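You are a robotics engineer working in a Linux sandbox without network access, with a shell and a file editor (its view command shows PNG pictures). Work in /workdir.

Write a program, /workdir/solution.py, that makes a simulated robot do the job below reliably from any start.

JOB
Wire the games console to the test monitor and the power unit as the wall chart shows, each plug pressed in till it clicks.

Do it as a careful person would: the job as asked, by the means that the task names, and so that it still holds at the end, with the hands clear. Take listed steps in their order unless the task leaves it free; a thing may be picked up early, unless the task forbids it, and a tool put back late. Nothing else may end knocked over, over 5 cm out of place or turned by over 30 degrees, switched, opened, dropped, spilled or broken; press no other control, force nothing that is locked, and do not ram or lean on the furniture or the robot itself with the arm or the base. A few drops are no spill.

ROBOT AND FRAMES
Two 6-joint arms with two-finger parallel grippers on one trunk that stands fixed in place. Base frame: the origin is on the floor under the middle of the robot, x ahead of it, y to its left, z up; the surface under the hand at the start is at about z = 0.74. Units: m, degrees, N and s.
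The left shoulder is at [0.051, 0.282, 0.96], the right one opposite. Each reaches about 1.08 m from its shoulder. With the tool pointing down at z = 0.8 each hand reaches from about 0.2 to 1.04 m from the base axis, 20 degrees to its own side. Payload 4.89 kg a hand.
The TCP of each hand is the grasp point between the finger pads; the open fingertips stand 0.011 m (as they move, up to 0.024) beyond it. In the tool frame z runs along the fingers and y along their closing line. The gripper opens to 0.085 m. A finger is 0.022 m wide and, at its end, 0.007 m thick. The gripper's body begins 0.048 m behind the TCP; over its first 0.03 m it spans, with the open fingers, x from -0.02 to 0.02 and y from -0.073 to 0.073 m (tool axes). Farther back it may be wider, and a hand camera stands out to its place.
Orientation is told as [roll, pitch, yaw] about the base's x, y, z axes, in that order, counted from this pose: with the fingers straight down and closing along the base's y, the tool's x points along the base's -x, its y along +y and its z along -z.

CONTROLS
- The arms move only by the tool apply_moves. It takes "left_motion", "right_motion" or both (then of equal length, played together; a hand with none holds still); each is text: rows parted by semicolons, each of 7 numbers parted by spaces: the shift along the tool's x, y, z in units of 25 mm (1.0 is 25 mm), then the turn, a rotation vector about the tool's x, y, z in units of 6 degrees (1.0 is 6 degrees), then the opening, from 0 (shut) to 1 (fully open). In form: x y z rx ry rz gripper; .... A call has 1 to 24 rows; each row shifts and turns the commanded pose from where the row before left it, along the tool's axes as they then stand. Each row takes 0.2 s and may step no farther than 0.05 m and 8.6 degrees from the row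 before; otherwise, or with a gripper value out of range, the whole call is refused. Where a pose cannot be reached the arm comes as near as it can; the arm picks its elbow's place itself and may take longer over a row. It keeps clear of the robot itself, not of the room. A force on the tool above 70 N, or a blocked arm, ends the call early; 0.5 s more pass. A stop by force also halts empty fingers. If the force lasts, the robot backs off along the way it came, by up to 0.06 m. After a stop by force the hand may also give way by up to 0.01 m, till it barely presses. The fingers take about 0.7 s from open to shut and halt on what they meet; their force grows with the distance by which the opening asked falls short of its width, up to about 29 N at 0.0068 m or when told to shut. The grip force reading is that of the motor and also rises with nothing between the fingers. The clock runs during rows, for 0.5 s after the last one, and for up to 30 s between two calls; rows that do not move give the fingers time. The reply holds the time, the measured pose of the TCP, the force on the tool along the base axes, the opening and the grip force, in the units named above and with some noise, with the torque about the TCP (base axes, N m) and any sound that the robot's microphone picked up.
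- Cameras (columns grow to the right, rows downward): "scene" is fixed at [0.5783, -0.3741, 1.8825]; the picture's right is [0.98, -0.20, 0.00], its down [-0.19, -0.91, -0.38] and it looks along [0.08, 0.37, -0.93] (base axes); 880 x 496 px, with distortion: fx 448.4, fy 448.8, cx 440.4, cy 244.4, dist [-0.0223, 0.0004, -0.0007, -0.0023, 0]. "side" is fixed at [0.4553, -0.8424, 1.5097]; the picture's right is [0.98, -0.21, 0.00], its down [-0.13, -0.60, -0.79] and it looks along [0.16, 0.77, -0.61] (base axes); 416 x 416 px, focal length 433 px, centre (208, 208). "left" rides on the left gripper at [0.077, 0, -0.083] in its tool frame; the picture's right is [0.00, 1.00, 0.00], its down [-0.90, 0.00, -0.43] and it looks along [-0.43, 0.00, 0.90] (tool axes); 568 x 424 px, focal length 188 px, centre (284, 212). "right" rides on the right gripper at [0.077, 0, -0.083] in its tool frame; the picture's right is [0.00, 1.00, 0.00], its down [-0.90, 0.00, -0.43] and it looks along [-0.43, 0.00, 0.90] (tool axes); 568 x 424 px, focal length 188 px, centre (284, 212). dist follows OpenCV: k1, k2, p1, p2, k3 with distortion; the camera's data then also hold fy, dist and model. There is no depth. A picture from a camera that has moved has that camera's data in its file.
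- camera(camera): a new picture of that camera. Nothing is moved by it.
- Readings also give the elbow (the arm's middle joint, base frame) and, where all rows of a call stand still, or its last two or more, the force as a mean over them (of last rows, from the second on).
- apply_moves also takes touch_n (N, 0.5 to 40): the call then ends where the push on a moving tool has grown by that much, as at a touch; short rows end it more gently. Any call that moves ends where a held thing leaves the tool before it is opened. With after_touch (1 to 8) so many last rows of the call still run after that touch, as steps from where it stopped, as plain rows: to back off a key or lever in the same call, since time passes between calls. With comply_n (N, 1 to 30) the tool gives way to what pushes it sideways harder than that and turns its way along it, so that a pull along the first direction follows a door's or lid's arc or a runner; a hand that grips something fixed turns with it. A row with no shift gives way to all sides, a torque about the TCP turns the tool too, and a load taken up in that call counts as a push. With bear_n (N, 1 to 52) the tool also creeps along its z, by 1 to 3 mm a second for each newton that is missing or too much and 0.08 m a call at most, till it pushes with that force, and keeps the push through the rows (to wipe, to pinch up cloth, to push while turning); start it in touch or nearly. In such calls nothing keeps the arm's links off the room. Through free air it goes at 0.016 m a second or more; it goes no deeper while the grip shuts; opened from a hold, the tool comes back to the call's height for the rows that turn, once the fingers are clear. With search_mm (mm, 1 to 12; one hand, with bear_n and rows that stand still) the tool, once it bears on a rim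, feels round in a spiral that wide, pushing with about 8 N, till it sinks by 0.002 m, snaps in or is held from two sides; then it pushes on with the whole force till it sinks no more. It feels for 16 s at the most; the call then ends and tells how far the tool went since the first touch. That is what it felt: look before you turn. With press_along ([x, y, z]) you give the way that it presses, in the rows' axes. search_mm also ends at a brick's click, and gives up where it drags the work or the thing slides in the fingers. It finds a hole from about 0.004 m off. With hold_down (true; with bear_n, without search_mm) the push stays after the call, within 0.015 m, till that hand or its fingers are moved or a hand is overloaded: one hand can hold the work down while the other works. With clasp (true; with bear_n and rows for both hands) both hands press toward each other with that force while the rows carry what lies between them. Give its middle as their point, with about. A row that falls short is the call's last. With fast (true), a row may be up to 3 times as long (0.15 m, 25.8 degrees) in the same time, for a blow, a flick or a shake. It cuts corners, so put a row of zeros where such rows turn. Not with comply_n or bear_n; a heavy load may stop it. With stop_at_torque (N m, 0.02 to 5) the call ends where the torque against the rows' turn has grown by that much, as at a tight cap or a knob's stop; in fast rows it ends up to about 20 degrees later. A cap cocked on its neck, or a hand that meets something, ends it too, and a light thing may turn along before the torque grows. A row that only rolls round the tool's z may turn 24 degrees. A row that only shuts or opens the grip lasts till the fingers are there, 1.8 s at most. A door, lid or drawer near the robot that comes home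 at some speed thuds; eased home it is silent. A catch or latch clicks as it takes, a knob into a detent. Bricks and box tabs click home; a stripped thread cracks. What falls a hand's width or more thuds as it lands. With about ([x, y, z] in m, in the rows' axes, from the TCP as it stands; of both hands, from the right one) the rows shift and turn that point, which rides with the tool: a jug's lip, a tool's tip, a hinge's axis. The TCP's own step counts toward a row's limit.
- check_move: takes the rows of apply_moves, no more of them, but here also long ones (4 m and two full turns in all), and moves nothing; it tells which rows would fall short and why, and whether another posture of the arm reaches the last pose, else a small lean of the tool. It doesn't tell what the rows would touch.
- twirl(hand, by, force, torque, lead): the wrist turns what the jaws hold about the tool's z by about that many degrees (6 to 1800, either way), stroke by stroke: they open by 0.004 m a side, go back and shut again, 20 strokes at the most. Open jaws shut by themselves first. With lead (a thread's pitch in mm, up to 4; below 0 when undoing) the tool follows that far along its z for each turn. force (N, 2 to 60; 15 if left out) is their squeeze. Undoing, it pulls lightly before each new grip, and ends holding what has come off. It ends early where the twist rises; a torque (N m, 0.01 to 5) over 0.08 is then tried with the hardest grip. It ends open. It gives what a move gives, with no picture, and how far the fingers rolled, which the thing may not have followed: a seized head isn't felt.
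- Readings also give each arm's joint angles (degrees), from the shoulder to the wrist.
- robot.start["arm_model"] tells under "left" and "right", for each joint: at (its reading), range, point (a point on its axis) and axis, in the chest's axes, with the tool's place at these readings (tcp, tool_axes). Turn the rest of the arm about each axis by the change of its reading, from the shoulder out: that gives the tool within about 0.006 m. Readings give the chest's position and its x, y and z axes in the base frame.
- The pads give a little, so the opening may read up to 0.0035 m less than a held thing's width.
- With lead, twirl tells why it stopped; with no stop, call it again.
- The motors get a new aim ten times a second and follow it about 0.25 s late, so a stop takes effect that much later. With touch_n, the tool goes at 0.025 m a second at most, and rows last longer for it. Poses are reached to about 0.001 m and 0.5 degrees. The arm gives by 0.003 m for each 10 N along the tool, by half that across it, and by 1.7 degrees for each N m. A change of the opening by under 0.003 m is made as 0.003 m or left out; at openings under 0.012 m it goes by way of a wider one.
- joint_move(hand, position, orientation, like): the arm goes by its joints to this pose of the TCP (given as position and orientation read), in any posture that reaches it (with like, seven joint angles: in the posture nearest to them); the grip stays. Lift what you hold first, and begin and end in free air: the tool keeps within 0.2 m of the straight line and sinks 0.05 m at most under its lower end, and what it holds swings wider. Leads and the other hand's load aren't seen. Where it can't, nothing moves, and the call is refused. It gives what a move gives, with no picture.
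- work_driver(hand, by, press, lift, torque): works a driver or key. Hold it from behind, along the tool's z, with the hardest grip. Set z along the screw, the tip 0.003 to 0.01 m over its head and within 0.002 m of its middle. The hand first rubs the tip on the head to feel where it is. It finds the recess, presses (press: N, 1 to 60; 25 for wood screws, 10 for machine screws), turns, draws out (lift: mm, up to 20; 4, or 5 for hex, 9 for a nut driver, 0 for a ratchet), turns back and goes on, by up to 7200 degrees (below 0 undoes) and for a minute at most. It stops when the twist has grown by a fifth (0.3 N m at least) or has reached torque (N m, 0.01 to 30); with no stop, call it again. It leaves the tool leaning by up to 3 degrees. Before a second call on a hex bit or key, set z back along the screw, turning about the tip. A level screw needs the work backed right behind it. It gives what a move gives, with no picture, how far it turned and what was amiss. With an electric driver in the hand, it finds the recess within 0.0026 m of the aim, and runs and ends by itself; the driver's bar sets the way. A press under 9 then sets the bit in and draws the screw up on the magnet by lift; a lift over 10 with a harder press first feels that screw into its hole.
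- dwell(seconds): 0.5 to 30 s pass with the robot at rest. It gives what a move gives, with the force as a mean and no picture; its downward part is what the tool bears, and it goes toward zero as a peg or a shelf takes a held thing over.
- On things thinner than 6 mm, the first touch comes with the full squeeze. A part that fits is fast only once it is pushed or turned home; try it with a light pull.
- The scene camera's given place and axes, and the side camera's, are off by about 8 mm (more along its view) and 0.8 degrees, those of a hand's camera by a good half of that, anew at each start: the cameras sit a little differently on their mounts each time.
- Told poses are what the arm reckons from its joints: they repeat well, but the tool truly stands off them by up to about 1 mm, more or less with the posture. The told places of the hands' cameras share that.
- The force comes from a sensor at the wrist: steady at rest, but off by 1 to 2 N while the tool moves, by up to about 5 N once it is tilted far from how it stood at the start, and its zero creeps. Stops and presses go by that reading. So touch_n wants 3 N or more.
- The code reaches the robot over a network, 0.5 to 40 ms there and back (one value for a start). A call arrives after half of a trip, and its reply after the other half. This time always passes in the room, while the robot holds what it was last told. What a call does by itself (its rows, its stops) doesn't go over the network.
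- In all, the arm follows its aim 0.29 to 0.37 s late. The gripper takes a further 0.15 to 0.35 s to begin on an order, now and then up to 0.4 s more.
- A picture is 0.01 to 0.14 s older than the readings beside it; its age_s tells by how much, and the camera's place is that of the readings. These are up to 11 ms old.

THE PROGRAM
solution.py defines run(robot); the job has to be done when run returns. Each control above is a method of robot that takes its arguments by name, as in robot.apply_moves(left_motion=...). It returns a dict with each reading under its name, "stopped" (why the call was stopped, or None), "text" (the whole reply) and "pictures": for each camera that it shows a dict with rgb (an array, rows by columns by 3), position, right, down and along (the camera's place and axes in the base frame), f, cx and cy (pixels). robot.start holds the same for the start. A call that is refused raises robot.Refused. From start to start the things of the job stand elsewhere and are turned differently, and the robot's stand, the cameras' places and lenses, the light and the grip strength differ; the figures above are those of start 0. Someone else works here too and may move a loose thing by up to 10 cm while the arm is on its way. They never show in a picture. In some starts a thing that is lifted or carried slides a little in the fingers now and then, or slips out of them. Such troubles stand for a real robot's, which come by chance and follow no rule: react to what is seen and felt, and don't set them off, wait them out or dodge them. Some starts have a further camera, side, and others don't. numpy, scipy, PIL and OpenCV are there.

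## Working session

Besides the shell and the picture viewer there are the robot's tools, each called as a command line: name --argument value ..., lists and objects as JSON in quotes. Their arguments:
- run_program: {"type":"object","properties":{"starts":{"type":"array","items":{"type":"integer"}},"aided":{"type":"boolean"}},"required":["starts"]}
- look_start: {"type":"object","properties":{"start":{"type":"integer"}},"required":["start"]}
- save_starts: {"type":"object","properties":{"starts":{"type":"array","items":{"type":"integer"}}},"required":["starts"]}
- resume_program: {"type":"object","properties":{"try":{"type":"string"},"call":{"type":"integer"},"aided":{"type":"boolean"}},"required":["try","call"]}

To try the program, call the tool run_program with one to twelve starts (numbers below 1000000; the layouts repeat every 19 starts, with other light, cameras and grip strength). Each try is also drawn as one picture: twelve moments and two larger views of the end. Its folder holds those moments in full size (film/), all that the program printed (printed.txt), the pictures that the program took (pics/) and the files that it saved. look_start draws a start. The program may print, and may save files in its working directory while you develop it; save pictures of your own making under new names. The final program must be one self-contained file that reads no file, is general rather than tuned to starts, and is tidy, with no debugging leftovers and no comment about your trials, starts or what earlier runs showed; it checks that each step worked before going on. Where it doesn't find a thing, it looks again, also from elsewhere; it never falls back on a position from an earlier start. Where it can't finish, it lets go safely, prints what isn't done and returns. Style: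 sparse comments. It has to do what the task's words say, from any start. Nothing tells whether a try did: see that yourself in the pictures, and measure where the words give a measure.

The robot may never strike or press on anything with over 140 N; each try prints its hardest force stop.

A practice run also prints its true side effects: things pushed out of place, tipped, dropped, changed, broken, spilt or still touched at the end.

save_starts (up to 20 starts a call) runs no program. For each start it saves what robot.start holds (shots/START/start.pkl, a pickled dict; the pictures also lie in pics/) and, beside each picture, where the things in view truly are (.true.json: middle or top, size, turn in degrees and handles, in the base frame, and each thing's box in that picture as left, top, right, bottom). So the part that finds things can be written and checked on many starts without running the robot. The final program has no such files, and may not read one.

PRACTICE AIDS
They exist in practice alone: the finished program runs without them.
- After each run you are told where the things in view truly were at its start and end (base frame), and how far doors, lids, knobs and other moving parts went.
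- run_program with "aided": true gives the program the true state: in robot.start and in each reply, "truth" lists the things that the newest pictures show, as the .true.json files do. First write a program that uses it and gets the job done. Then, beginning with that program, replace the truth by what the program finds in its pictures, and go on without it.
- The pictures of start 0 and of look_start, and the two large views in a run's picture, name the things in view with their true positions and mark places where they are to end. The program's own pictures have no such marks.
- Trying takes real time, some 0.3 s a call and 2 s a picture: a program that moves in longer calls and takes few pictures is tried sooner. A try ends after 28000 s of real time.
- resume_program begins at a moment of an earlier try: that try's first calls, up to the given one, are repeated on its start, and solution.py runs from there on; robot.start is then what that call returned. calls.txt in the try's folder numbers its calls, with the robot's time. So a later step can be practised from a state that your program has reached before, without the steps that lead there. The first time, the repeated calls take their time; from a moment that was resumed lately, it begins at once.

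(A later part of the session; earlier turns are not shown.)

View /workdir/v/all_scene.png

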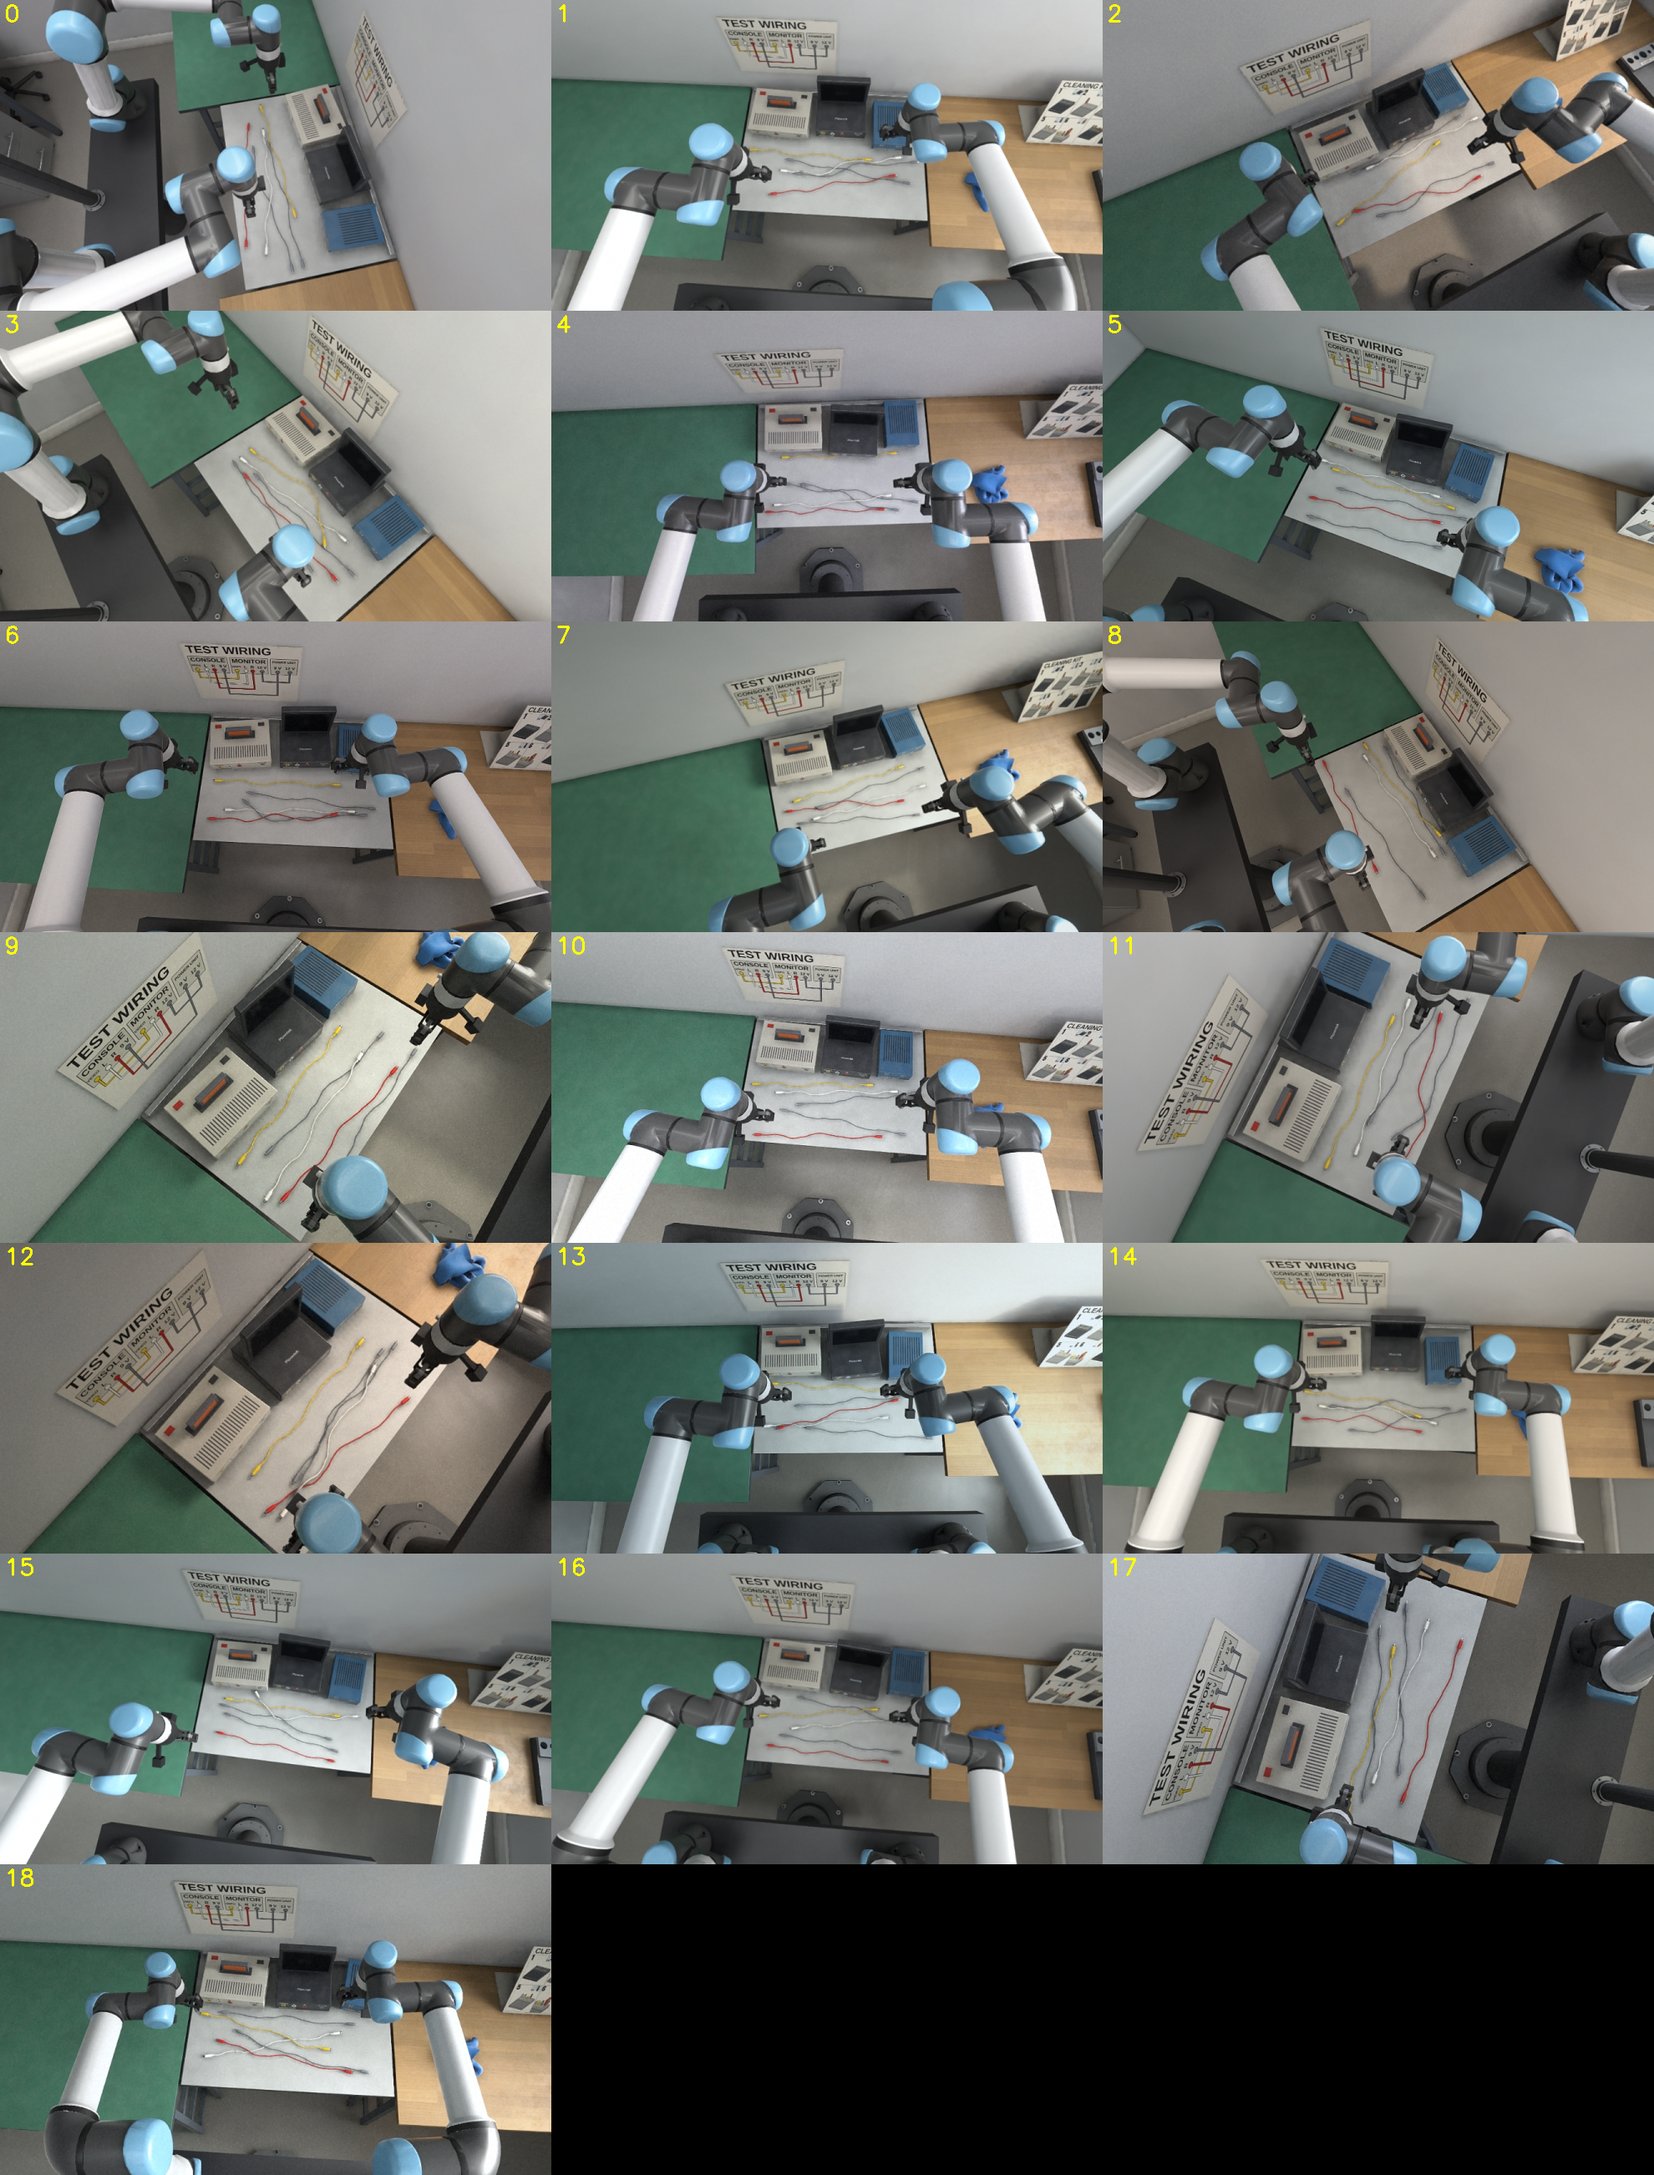

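View /workdir/v/all_side.png

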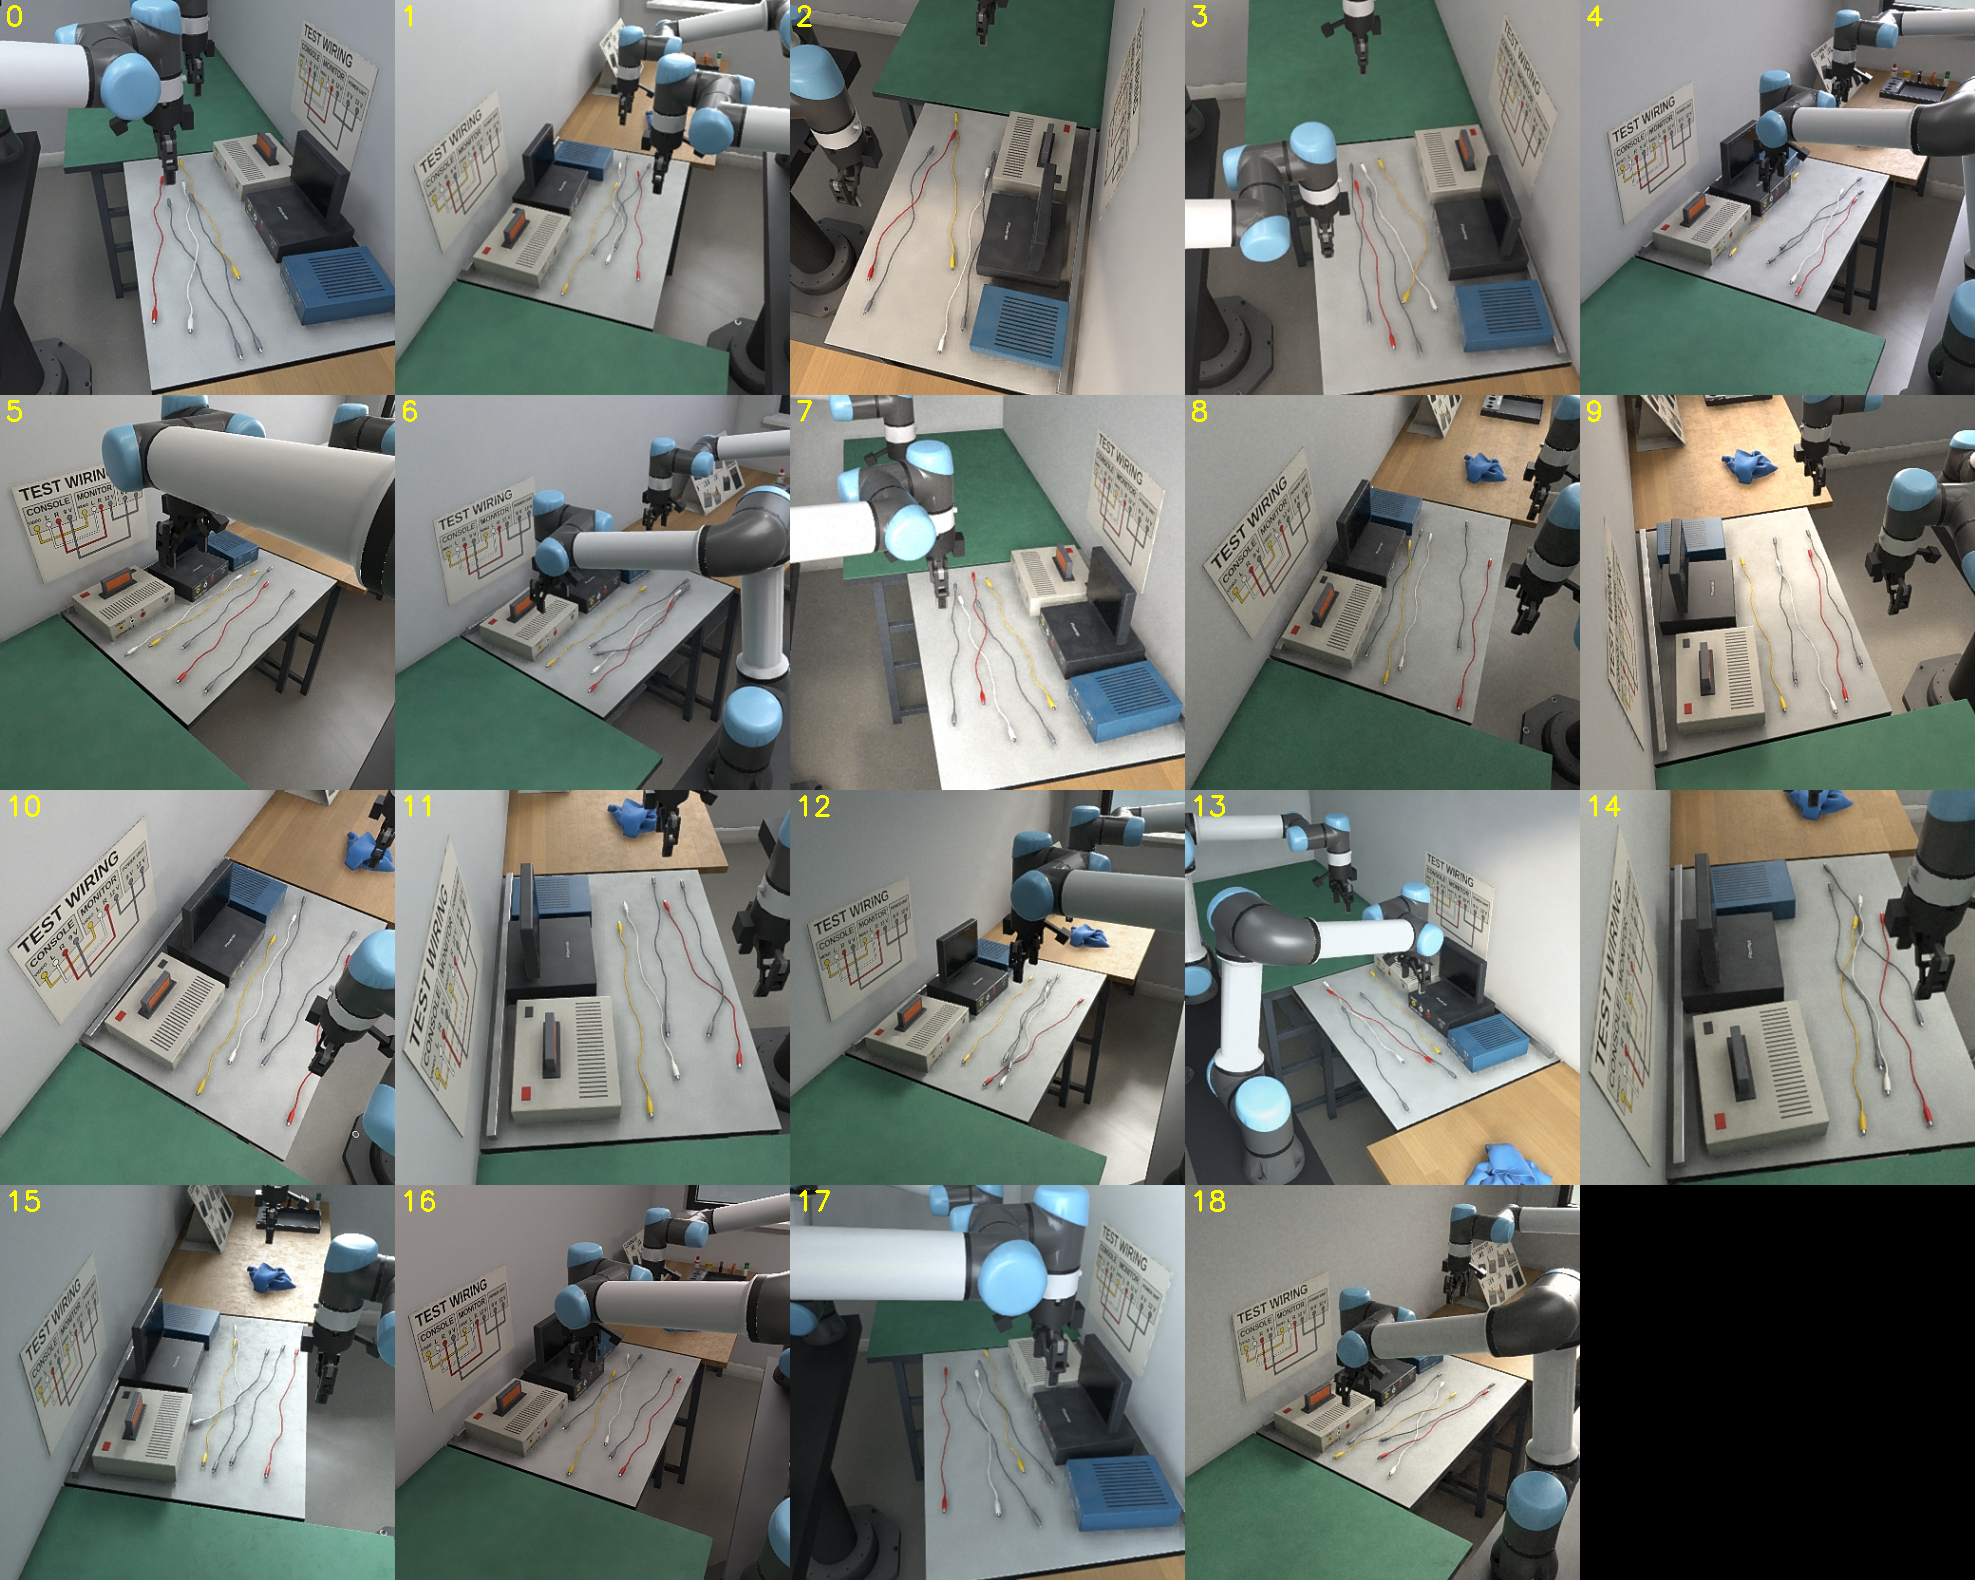

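```bash
cd /workdir; python3 -c "
import cv2, numpy as np
a=cv2.imread('shots/18/pics/000_scene.png')[10:130,260:450]
b=cv2.imread('shots/6/pics/000_scene.png')[20:140,280:490]
a=cv2.resize(a,(760,480),interpolation=cv2.INTER_CUBIC);b=cv2.resize(b,(840,480),interpolation=cv2.INTER_CUBIC)
c=cv2.imread('shots/0/pics/000_left.png')[20:320,0:400]
c=cv2.resize(c,None,fx=4,fy=4,interpolation=cv2.INTER_CUBIC)[500:]
cv2.imwrite('v/a.png',np.vstack([np.hstack([a,b]),c]))
"
cat shots/0/pics/000_left.true.json | python3 -c "import json,sys; print([t['name'] for t in json.load(sys.stdin)['things']])"
```

```text
['yellow phono lead', 'yellow phono plug', 'yellow phono plug', 'white phono lead', 'white phono plug', 'white phono plug', 'red phono lead', 'red phono plug', 'red phono plug', 'grey supply lead', 'grey supply plug', 'grey supply plug', 'grey supply lead', 'grey supply plug', 'grey supply plug', 'games console']
```

View /workdir/v/a.png

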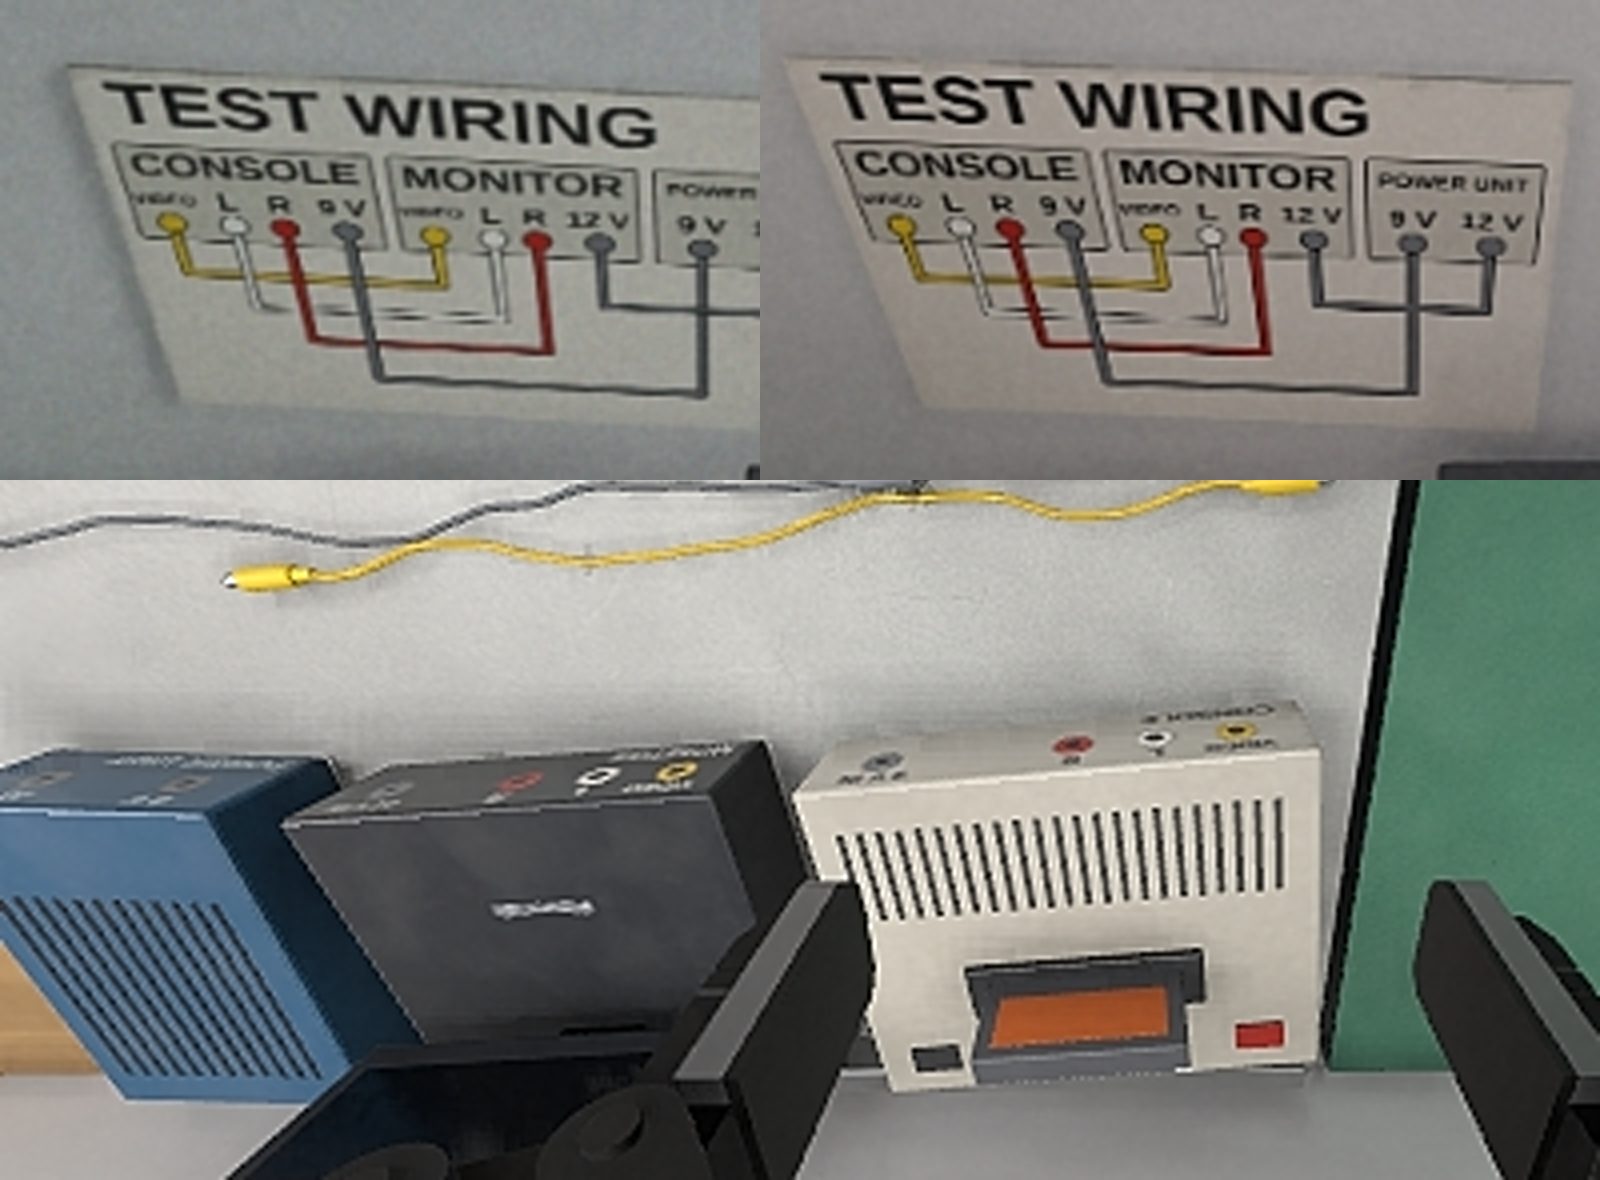

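```bash
cd /workdir; python3 -c "
import pickle,json,glob,numpy as np
for s in range(19):
    best=None
    devs={}
    for c in ('scene','side','left','right'):
        t=json.load(open(f'/workdir/shots/{s}/pics/000_{c}.true.json'))['things']
        if best is None or len(t)>len(best): best=t
        for th in t:
            if 'plug' not in th['name'] and 'lead' not in th['name']: devs[th['name']]=(th['centre'],th['yaw'])
    pl=[t for t in best if 'plug' in t['name']]
    out=[]
    for a,b in zip(pl[::2],pl[1::2]):
        out.append('%s(%.2f,%.2f|%.2f,%.2f d=%.3f)'%(a['name'][0],*a['centre'][:2],*b['centre'][:2],np.linalg.norm(np.subtract(a['centre'],b['centre']))))
    P=np.array([p['centre'] for p in pl])
    D=np.linalg.norm(P[:,None]-P[None],axis=2)+np.eye(len(P))
    print(s,' '.join(out),'mind %.3f'%D.min(), 'z',P[:,2].min(),P[:,2].max(), devs)
"
```

```text
0 y(0.64,0.32|0.69,-0.20 d=0.521) w(0.63,0.20|0.55,-0.32 d=0.518) r(0.56,0.24|0.48,-0.28 d=0.520) g(0.64,0.13|0.68,-0.39 d=0.523) g(0.57,0.12|0.64,-0.40 d=0.520) mind 0.043 z 0.746 0.746 {'games console': ([0.872, 0.216, 0.802], -84.0)}
1 y(0.72,0.38|0.70,-0.14 d=0.521) w(0.63,0.23|0.72,-0.27 d=0.511) r(0.53,0.26|0.63,-0.24 d=0.520) g(0.62,0.17|0.70,-0.34 d=0.513) g(0.68,0.21|0.60,-0.31 d=0.524) mind 0.055 z 0.746 0.746 {'power unit': ([0.856, -0.227, 0.773], -91.0)}
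2 y(0.57,0.38|0.70,-0.12 d=0.522) w(0.73,0.19|0.73,-0.33 d=0.521) r(0.59,0.31|0.50,-0.20 d=0.513) g(0.73,0.25|0.77,-0.27 d=0.522) g(0.53,0.23|0.52,-0.28 d=0.513) mind 0.061 z 0.746 0.746 {'games console': ([0.858, 0.262, 0.802], -90.0)}
3 y(0.68,0.22|0.68,-0.26 d=0.486) w(0.62,0.21|0.75,-0.29 d=0.523) r(0.59,0.14|0.63,-0.38 d=0.522) g(0.59,0.22|0.58,-0.31 d=0.524) g(0.63,0.12|0.69,-0.40 d=0.523) mind 0.038 z 0.746 0.746 {'games console': ([0.905, 0.16, 0.802], -90.0)}
4 y(0.77,0.20|0.78,-0.32 d=0.520) w(0.55,0.24|0.58,-0.28 d=0.522) r(0.52,0.27|0.52,-0.25 d=0.521) g(0.65,0.18|0.51,-0.31 d=0.515) g(0.64,0.11|0.55,-0.41 d=0.522) mind 0.049 z 0.746 0.746 {'games console': ([0.904, 0.145, 0.802], -90.0)}
5 y(0.76,0.21|0.76,-0.31 d=0.521) w(0.78,0.28|0.78,-0.24 d=0.521) r(0.61,0.24|0.68,-0.27 d=0.521) g(0.68,0.15|0.73,-0.37 d=0.523) g(0.53,0.22|0.59,-0.30 d=0.522) mind 0.065 z 0.746 0.746 {}
6 y(0.71,0.36|0.71,-0.17 d=0.521) w(0.58,0.30|0.60,-0.22 d=0.520) r(0.54,0.36|0.58,-0.15 d=0.515) g(0.66,0.21|0.61,-0.31 d=0.523) g(0.62,0.23|0.58,-0.27 d=0.499) mind 0.043 z 0.746 0.746 {'power unit': ([0.87, -0.239, 0.773], -94.0)}
7 y(0.74,0.32|0.79,-0.20 d=0.521) w(0.64,0.25|0.67,-0.27 d=0.521) r(0.70,0.36|0.63,-0.15 d=0.515) g(0.64,0.32|0.55,-0.20 d=0.523) g(0.69,0.22|0.76,-0.29 d=0.522) mind 0.056 z 0.746 0.746 {}
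8 y(0.80,0.24|0.89,-0.28 d=0.522) w(0.77,0.18|0.82,-0.34 d=0.521) r(0.59,0.24|0.59,-0.28 d=0.521) g(0.88,0.18|0.86,-0.35 d=0.523) g(0.63,0.07|0.71,-0.45 d=0.523) mind 0.039 z 0.746 0.746 {}
9 y(0.82,0.20|0.82,-0.32 d=0.521) w(0.69,0.23|0.71,-0.29 d=0.520) r(0.65,0.21|0.60,-0.31 d=0.521) g(0.77,0.13|0.70,-0.39 d=0.523) g(0.58,0.12|0.58,-0.40 d=0.523) mind 0.046 z 0.746 0.746 {}
10 y(0.75,0.33|0.79,-0.19 d=0.520) w(0.72,0.22|0.77,-0.30 d=0.521) r(0.53,0.28|0.56,-0.23 d=0.521) g(0.67,0.12|0.77,-0.39 d=0.523) g(0.64,0.18|0.58,-0.33 d=0.523) mind 0.070 z 0.746 0.746 {'power unit': ([0.932, -0.288, 0.773], -91.0)}
11 y(0.66,0.37|0.67,-0.15 d=0.521) w(0.59,0.29|0.64,-0.23 d=0.521) r(0.45,0.27|0.53,-0.23 d=0.506) g(0.59,0.18|0.55,-0.34 d=0.523) g(0.49,0.20|0.46,-0.31 d=0.510) mind 0.080 z 0.746 0.746 {'test monitor': ([0.852, -0.022, 0.864], -89.0)}
12 y(0.70,0.20|0.70,-0.32 d=0.521) w(0.56,0.23|0.62,-0.28 d=0.513) r(0.60,0.25|0.49,-0.25 d=0.518) g(0.57,0.18|0.64,-0.34 d=0.520) g(0.60,0.14|0.61,-0.38 d=0.521) mind 0.040 z 0.746 0.753 {}
13 y(0.71,0.30|0.67,-0.22 d=0.521) w(0.52,0.32|0.55,-0.20 d=0.521) r(0.51,0.26|0.63,-0.24 d=0.521) g(0.60,0.18|0.65,-0.34 d=0.522) g(0.51,0.14|0.46,-0.38 d=0.522) mind 0.053 z 0.746 0.746 {'power unit': ([0.816, -0.287, 0.773], -93.0)}
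14 y(0.69,0.28|0.60,-0.23 d=0.517) w(0.63,0.20|0.57,-0.30 d=0.514) r(0.57,0.27|0.53,-0.24 d=0.514) g(0.63,0.15|0.64,-0.36 d=0.514) g(0.53,0.06|0.63,-0.44 d=0.513) mind 0.053 z 0.746 0.746 {'power unit': ([0.848, -0.333, 0.773], -88.0)}
15 y(0.76,0.15|0.74,-0.37 d=0.520) w(0.81,0.02|0.75,-0.46 d=0.478) r(0.60,0.16|0.54,-0.36 d=0.521) g(0.73,0.17|0.63,-0.34 d=0.518) g(0.69,0.14|0.58,-0.37 d=0.522) mind 0.037 z 0.746 0.746 {'power unit': ([0.918, -0.396, 0.773], -96.0)}
16 y(0.60,0.23|0.68,-0.28 d=0.522) w(0.56,0.08|0.67,-0.43 d=0.521) r(0.47,0.18|0.44,-0.34 d=0.521) g(0.70,0.07|0.63,-0.45 d=0.519) g(0.52,0.13|0.49,-0.39 d=0.523) mind 0.051 z 0.746 0.746 {'test monitor': ([0.83, -0.185, 0.864], -96.0)}
17 y(0.62,0.29|0.64,-0.23 d=0.520) w(0.58,0.18|0.56,-0.34 d=0.521) r(0.47,0.21|0.44,-0.31 d=0.521) g(0.59,0.23|0.70,-0.28 d=0.522) g(0.51,0.13|0.65,-0.38 d=0.522) mind 0.057 z 0.746 0.746 {'games console': ([0.809, 0.148, 0.802], -87.0)}
18 y(0.69,0.32|0.57,-0.18 d=0.518) w(0.52,0.29|0.64,-0.22 d=0.521) r(0.58,0.24|0.48,-0.27 d=0.519) g(0.70,0.24|0.68,-0.28 d=0.522) g(0.63,0.17|0.49,-0.33 d=0.520) mind 0.061 z 0.746 0.746 {'games console': ([0.84, 0.206, 0.802], -93.0)}
```

```bash
cd /workdir; cat > solution.py <<'EOF'
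import numpy as np, pickle
from scipy.spatial.transform import Rotation as Rot
R0=np.diag([-1.,1,-1])
def ori(rpy): return Rot.from_euler('xyz',rpy,degrees=True).as_matrix()@R0
class B:
    def __init__(s,r):
        s.r=r; s.st=r.start; s.g={'left':1.,'right':1.}; s.log=[]
    def pose(s,h): return np.array(s.st[h+'_position']),ori(s.st[h+'_orientation'])
    def go(s,h,p,R,g=None,step=0.04,**kw):
        p0,Ra=s.pose(h); p=np.array(p,float)
        if g is not None: s.g[h]=g
        rv=Rot.from_matrix(Ra.T@R).as_rotvec()
        n=int(max(1,np.ceil(np.linalg.norm(p-p0)/step),np.ceil(np.degrees(np.linalg.norm(rv))/8)))
        rows=[]
        for i in range(n):
            Ri=Ra@Rot.from_rotvec(rv*i/n).as_matrix()
            rows.append(' '.join('%.4f'%v for v in [*(Ri.T@(p-p0)/n/0.025),*(np.degrees(rv)/n/6),s.g[h]]))
        for i in range(0,n,24):
            s.st=s.r.apply_moves(**{h+'_motion':';'.join(rows[i:i+24])},**kw)
        print('go',h,p.round(4),s.st[h+'_position'],s.st[h+'_orientation'],s.st['stopped'],list(s.st.get('pictures',{})),s.st['clock'])
    def pic(s,c):
        r=s.r.camera(camera=c)
        s.log.append((c,r))
        return r
def run(robot):
    b=B(robot)
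    print(robot.start.keys())
    print([t['name'] for t in robot.start['truth']] if isinstance(robot.start['truth'],list) else robot.start['truth'])
    b.go('right',[0.5,-0.5,1.0],ori([0,0,0]))
    print(b.st['text']); print(b.st.keys())
    b.go('left',[0.68,0.22,0.86],ori([0,-35,0]))
    r=b.pic('left'); print(r.keys()); print(r['text'])
    b.go('left',[0.72,0.22,0.80],ori([0,0,0]))
    b.pic('left')
    b.go('left',[0.68,0.22,0.86],ori([0,-35,0]))
    b.go('left',[0.68,-0.04,0.86],ori([0,-35,0]))
    b.pic('left')
    b.go('left',[0.68,-0.30,0.86],ori([0,-35,0]))
    b.pic('left')
    b.go('left',[0.64,0.323,0.80],ori([0,0,95]))
    b.pic('left')
    b.go('left',[0.64,0.323,0.76],ori([0,0,95]),g=0.4)
    b.pic('left')
    b.go('left',[0.64,0.323,0.74],ori([0,0,95]),touch_n=4,step=0.004)
    print(b.st['text'])
    p,R=b.pose('left')
    b.go('left',p+[0,0,0.008],R)
    b.go('left',p+[0,0,0.008],R,g=0)
    print(b.st['text'])
    b.pic('left')
    b.go('left',[0.64,0.323,0.80],R)
    b.pic('left')
    b.go('left',[0.68,0.30,0.78],ori([0,0,6]))
    b.pic('left')
    b.pic('scene')
    b.pic('side')
    for c,r in b.log: print(c,[ (t['name'],t['centre']) for t in r.get('truth',[]) if 'lead' not in t['name'] and 'plug' not in t['name']])
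EOF
```

```text
(no output)
```

run_program --starts '[0]' --aided true

```text
start 0: the program ran to its end; ended at 25 s after 24 calls; force stops 0; side effects: rig lead a is still touched; picture: runs/002_start0/film.png
truly, at the start (base frame, m): yellow phono lead middle [0.664, 0.064, 0.743]; yellow phono plug middle [0.64, 0.323, 0.746], turned -175.0 degrees; yellow phono plug middle [0.688, -0.196, 0.746], turned -175.0 degrees; white phono lead middle [0.6, -0.061, 0.743]; white phono plug middle [0.629, 0.197, 0.746], turned 176.0 degrees; white phono plug middle [0.55, -0.315, 0.746], turned 168.0 degrees; red phono lead middle [0.517, -0.018, 0.743]; red phono plug middle [0.565, 0.237, 0.746], turned 166.0 degrees; red phono plug middle [0.477, -0.276, 0.746], turned 170.0 degrees; grey supply lead middle [0.659, -0.13, 0.743]; grey supply plug middle [0.639, 0.131, 0.746], turned -174.0 degrees; grey supply plug middle [0.678, -0.391, 0.746], turned -176.0 degrees; grey supply lead middle [0.595, -0.138, 0.743]; grey supply plug middle [0.569, 0.12, 0.746], turned 179.0 degrees; grey supply plug middle [0.635, -0.396, 0.746], turned -180.0 degrees; games console middle [0.872, 0.216, 0.802], turned -84.0 degrees
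truly, at the end (base frame, m): yellow phono lead middle [0.659, 0.077, 0.744]; yellow phono plug middle [0.682, 0.3, 0.754], turned 97.0 degrees; yellow phono plug middle [0.689, -0.182, 0.746], turned -175.0 degrees; white phono lead middle [0.6, -0.061, 0.743]; white phono plug middle [0.629, 0.197, 0.746], turned 176.0 degrees; white phono plug middle [0.55, -0.315, 0.746], turned 168.0 degrees; red phono lead middle [0.517, -0.018, 0.743]; red phono plug middle [0.565, 0.237, 0.746], turned 166.0 degrees; red phono plug middle [0.477, -0.276, 0.746], turned 170.0 degrees; grey supply lead middle [0.659, -0.13, 0.743]; grey supply plug middle [0.639, 0.131, 0.746], turned -174.0 degrees; grey supply plug middle [0.678, -0.391, 0.746], turned -176.0 degrees; grey supply lead middle [0.595, -0.138, 0.743]; grey supply plug middle [0.569, 0.12, 0.746], turned 179.0 degrees; grey supply plug middle [0.635, -0.396, 0.746], turned -180.0 degrees; games console middle [0.872, 0.216, 0.802], turned -84.0 degrees
on: [0.6409, 0.3226, 0.763]
left_orientation: [0.0, -0.1, 94.8]
left_ft_force: [0.1, -0.5, 0.4]
left_torque: [0.09, 0.03, -0.01]
left_width: 0.034
left_grip_force: 0.1
left_joint angles: [-3.6, 33.4, 0.0, 108.9, 142.2, 90.1, 91.2]
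left_elbow: [0.294, 0.428, 1.315]
right_position: [0.5003, -0.4997, 1.0002]
right_orientation: [0.0, 0.0, 0.0]
right_ft_force: [0.3, -0.1, 0.6]
right_torque: [0.02, 0.07, -0.01]
right_width: 0.0852
right_grip_force: 0.0
right_joint angles: [-27.7, -5.2, 0.0, 116.3, 111.0, 90.0, -27.7]
right_elbow: [0.0289, -0.396, 1.3829]
left joints allow a turn about the tool's z of: [260.0, -80.0]
chest position: [-0.0001, -0.0, 0.9601]
chest axes: [[1.0, 0.0, 0.0], [0.0, 1.0, 0.0], [0.0, 0.0, 1.0]]
stopped in row 1 (left hand): the force on the tool changed by as much as was asked; the commanded pose now lies on the row's line, as far along as the tool got
go left [0.6409 0.3226 0.771 ] [0.6405, 0.3227, 0.7708] [0.0, -0.1, 94.8] None [] 19.4
go left [0.6409 0.3226 0.771 ] [0.6409, 0.3225, 0.7725] [0.0, -0.1, 94.8] None [] 20.9
clock: 20.9
left_position: [0.6409, 0.3225, 0.7725]
left_orientation: [0.0, -0.1, 94.8]
left_ft_force: [0.1, -0.6, 3.1]
left_torque: [0.05, 0.03, 0.0]
left_width: 0.0092
left_grip_force: 28.8
left_joint angles: [-3.6, 32.3, 0.0, 108.7, 141.1, 90.1, 91.2]
left_elbow: [0.2872, 0.4269, 1.3192]
right_position: [0.5002, -0.4997, 1.0001]
right_orientation: [0.0, 0.0, 0.0]
right_ft_force: [0.3, -0.2, 0.1]
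right_torque: [0.03, 0.06, 0.0]
right_width: 0.0852
right_grip_force: 0.0
right_joint angles: [-27.7, -5.2, 0.0, 116.3, 111.0, 90.0, -27.7]
right_elbow: [0.0289, -0.396, 1.3829]
left joints allow a turn about the tool's z of: [260.0, -80.0]
chest position: [-0.0002, -0.0, 0.9601]
chest axes: [[1.0, 0.0, 0.0001], [0.0, 1.0, 0.0], [-0.0001, 0.0, 1.0]]
go left [0.64  0.323 0.8  ] [0.6392, 0.3228, 0.798] [0.0, -0.1, 94.8] None [] 21.9
go left [0.68 0.3  0.78] [0.6809, 0.3001, 0.7802] [0.3, 0.1, 6.4] None [] 25.1
left [('games console', [0.872, 0.216, 0.802])]
left [('games console', [0.872, 0.216, 0.802])]
left [('test monitor', [0.892, -0.064, 0.864])]
left [('power unit', [0.893, -0.293, 0.773])]
left [('games console', [0.872, 0.216, 0.802])]
left [('games console', [0.872, 0.216, 0.802])]
left [('games console', [0.872, 0.216, 0.802])]
left [('games console', [0.872, 0.216, 0.802])]
left [('games console', [0.872, 0.216, 0.802])]
scene [('games console', [0.872, 0.216, 0.802])]
side [('games console', [0.872, 0.216, 0.802])]
```

```bash
cd /workdir; ls runs/002_start0 runs/002_start0/pics; head -c 3000 runs/002_start0/printed.txt; cat runs/002_start0/calls.txt | cut -c1-150 | head -30
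cat > mont.py <<'EOF'
import cv2,sys,numpy as np,glob
def mont(ims,cols,out,sc=1):
    ims=[cv2.resize(i,None,fx=sc,fy=sc,interpolation=cv2.INTER_CUBIC if sc>1 else cv2.INTER_AREA) if sc!=1 else i for i in ims]
    h=max(i.shape[0] for i in ims); w=max(i.shape[1] for i in ims)
    ims=[cv2.copyMakeBorder(i,0,h-i.shape[0],0,w-i.shape[1],0) for i in ims]
    while len(ims)%cols: ims.append(np.zeros_like(ims[0]))
    cv2.imwrite(out,np.vstack([np.hstack(ims[i:i+cols]) for i in range(0,len(ims),cols)]))
if __name__=='__main__':
    cols=int(sys.argv[1]); sc=float(sys.argv[2]); fs=sys.argv[3:]
    ims=[]
    for f in fs:
        im=cv2.imread(f); cv2.putText(im,f.split('/')[-1][:-4],(3,14),0,0.5,(0,255,255),1); ims.append(im)
    mont(ims,cols,'v/a.png',sc)
EOF
python3 mont.py 3 1 runs/002_start0/pics/*left.png
```

```text
runs/002_start0:
calls.txt
film
film.png
pics
printed.txt
solution.py

runs/002_start0/pics:
000_left.json
000_left.png
000_right.json
000_right.png
000_scene.json
000_scene.png
000_side.json
000_side.png
003_left.json
003_left.png
006_left.json
006_left.png
009_left.json
009_left.png
012_left.json
012_left.png
014_left.json
014_left.png
017_left.json
017_left.png
021_left.json
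021_left.png
023_left.json
023_left.png
026_left.json
026_left.png
027_scene.json
027_scene.png
028_side.json
028_side.png
dict_keys(['stopped', 'text', 'clock', 'left_position', 'left_orientation', 'left_ft_force', 'left_torque', 'left_width', 'left_grip_force', 'left_joint angles', 'left_elbow', 'right_position', 'right_orientation', 'right_ft_force', 'right_torque', 'right_width', 'right_grip_force', 'right_joint angles', 'right_elbow', 'chest position', 'chest axes', 'truth', 'pictures', 'arm_model'])
['yellow phono lead', 'yellow phono plug', 'yellow phono plug', 'white phono lead', 'white phono plug', 'white phono plug', 'red phono lead', 'red phono plug', 'red phono plug', 'grey supply lead', 'grey supply plug', 'grey supply plug', 'grey supply lead', 'grey supply plug', 'grey supply plug', 'games console']
go right [ 0.5 -0.5  1. ] [0.5003, -0.4999, 1.0001] [0.2, 0.0, 0.0] None [] 2.5
clock: 2.5
left_position: [0.6748, 0.2463, 1.0458]
left_orientation: [0.0, 0.0, 0.0]
left_ft_force: [0.3, -0.2, 0.1]
left_torque: [0.02, 0.05, -0.01]
left_width: 0.0852
left_grip_force: 0.0
left_joint angles: [3.7, 19.2, 0.0, 81.6, 100.8, 90.0, 3.7]
left_elbow: [0.199, 0.4039, 1.3609]
right_position: [0.5003, -0.4999, 1.0001]
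right_orientation: [0.2, 0.0, 0.0]
right_ft_force: [0.4, 0.6, 0.1]
right_torque: [-0.1, 0.09, 0.0]
right_width: 0.0852
right_grip_force: 0.0
right_joint angles: [-27.8, -5.2, 0.0, 116.3, 111.0, 89.9, -27.8]
right_elbow: [0.0289, -0.396, 1.3829]
right joints allow a turn about the tool's z of: [200.0, -140.0]
chest position: [-0.0001, -0.0001, 0.9601]
chest axes: [[1.0, -0.0001, 0.0], [0.0001, 1.0, 0.0001], [0.0, -0.0001, 1.0]]
dict_keys(['stopped', 'text', 'clock', 'left_position', 'left_orientation', 'left_ft_force', 'left_torque', 'left_width', 'left_grip_force', 'left_joint angles', 'left_elbow', 'right_position', 'right_orientation', 'right_ft_force', 'right_torque', 'right_width', 'right_grip_force', 'right_joint angles', 'right_elbow', "right joints allow a turn about the tool's z of", 'chest position', 'chest axes', 'truth', 'pictures'])
go left [0.68 0.22 0.86] [0.68, 0.22, 0.86] [-0.1, -34.7, 0.2] None [] 4.3
dict_keys(['stopped', 'text', 'taken', 'truth', 'pictures'])
taken
go left [0.72 0.22 0.8 ] [0.7202, 0.22, 0.7997] [0.1, -0.3, 0.1] None [] 6.0
go left [0.68 0.22 0.86] [0.6801, 0.22, 0.861] [0.0, -35.0, -0.2] None [] 7.8
go left [ 0.68 -0.04  0.86] [0.6795, -0.0397, 0.8588] [0.1, -34.9, -0.3] None [] 9.9
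go left [ 0.68 -0.3   0.86] [0.6813, -0.3004, 0.8603] [0.2, -34.8, 0.2] None [] 12.1
go left [0.64  0.323 0.8  ] [0.6406, 0.3234, 0.7978] [-0.3, 0.6, 94.9] None [] 16.1
go left [0.64  0.323 0.76 ] [0.6409, 0.3226, 0.7634] [0.0, 0.0, 94.8] None [] 17.8
go left [0.64  0.323 0.74 ] [0.6409, 0.3226, 0.763] [0.0, -0.1, 94.8] stopped in row 1 (left hand): the force on the tool changed by as much as was asked; the commanded pose now lies on the row's line, as far along as the tool got [] 18.5
clock: 18.5
left_position: [0.6409, 0.3226, 0.763]
left_orientation: [0.0, -0.1, 94.8]
left_ft_force: [0.1, -0.5, 0.4]
left_torque: [0.09, 0.03, -0.01]
left_wi1 2.5 s apply_moves
2 4.3 s apply_moves
3 4.3 s camera
4 6.0 s apply_moves
5 6.1 s camera
6 7.8 s apply_moves
7 9.9 s apply_moves
8 10.0 s camera
9 12.1 s apply_moves
10 12.1 s camera
11 16.1 s apply_moves
12 16.1 s camera
13 17.8 s apply_moves
14 17.8 s camera
15 18.5 s apply_moves
16 19.4 s apply_moves
17 20.9 s apply_moves
18 21.0 s camera
19 21.9 s apply_moves
20 21.9 s camera
21 25.1 s apply_moves
22 25.1 s camera
23 25.2 s camera
24 25.2 s camera
```

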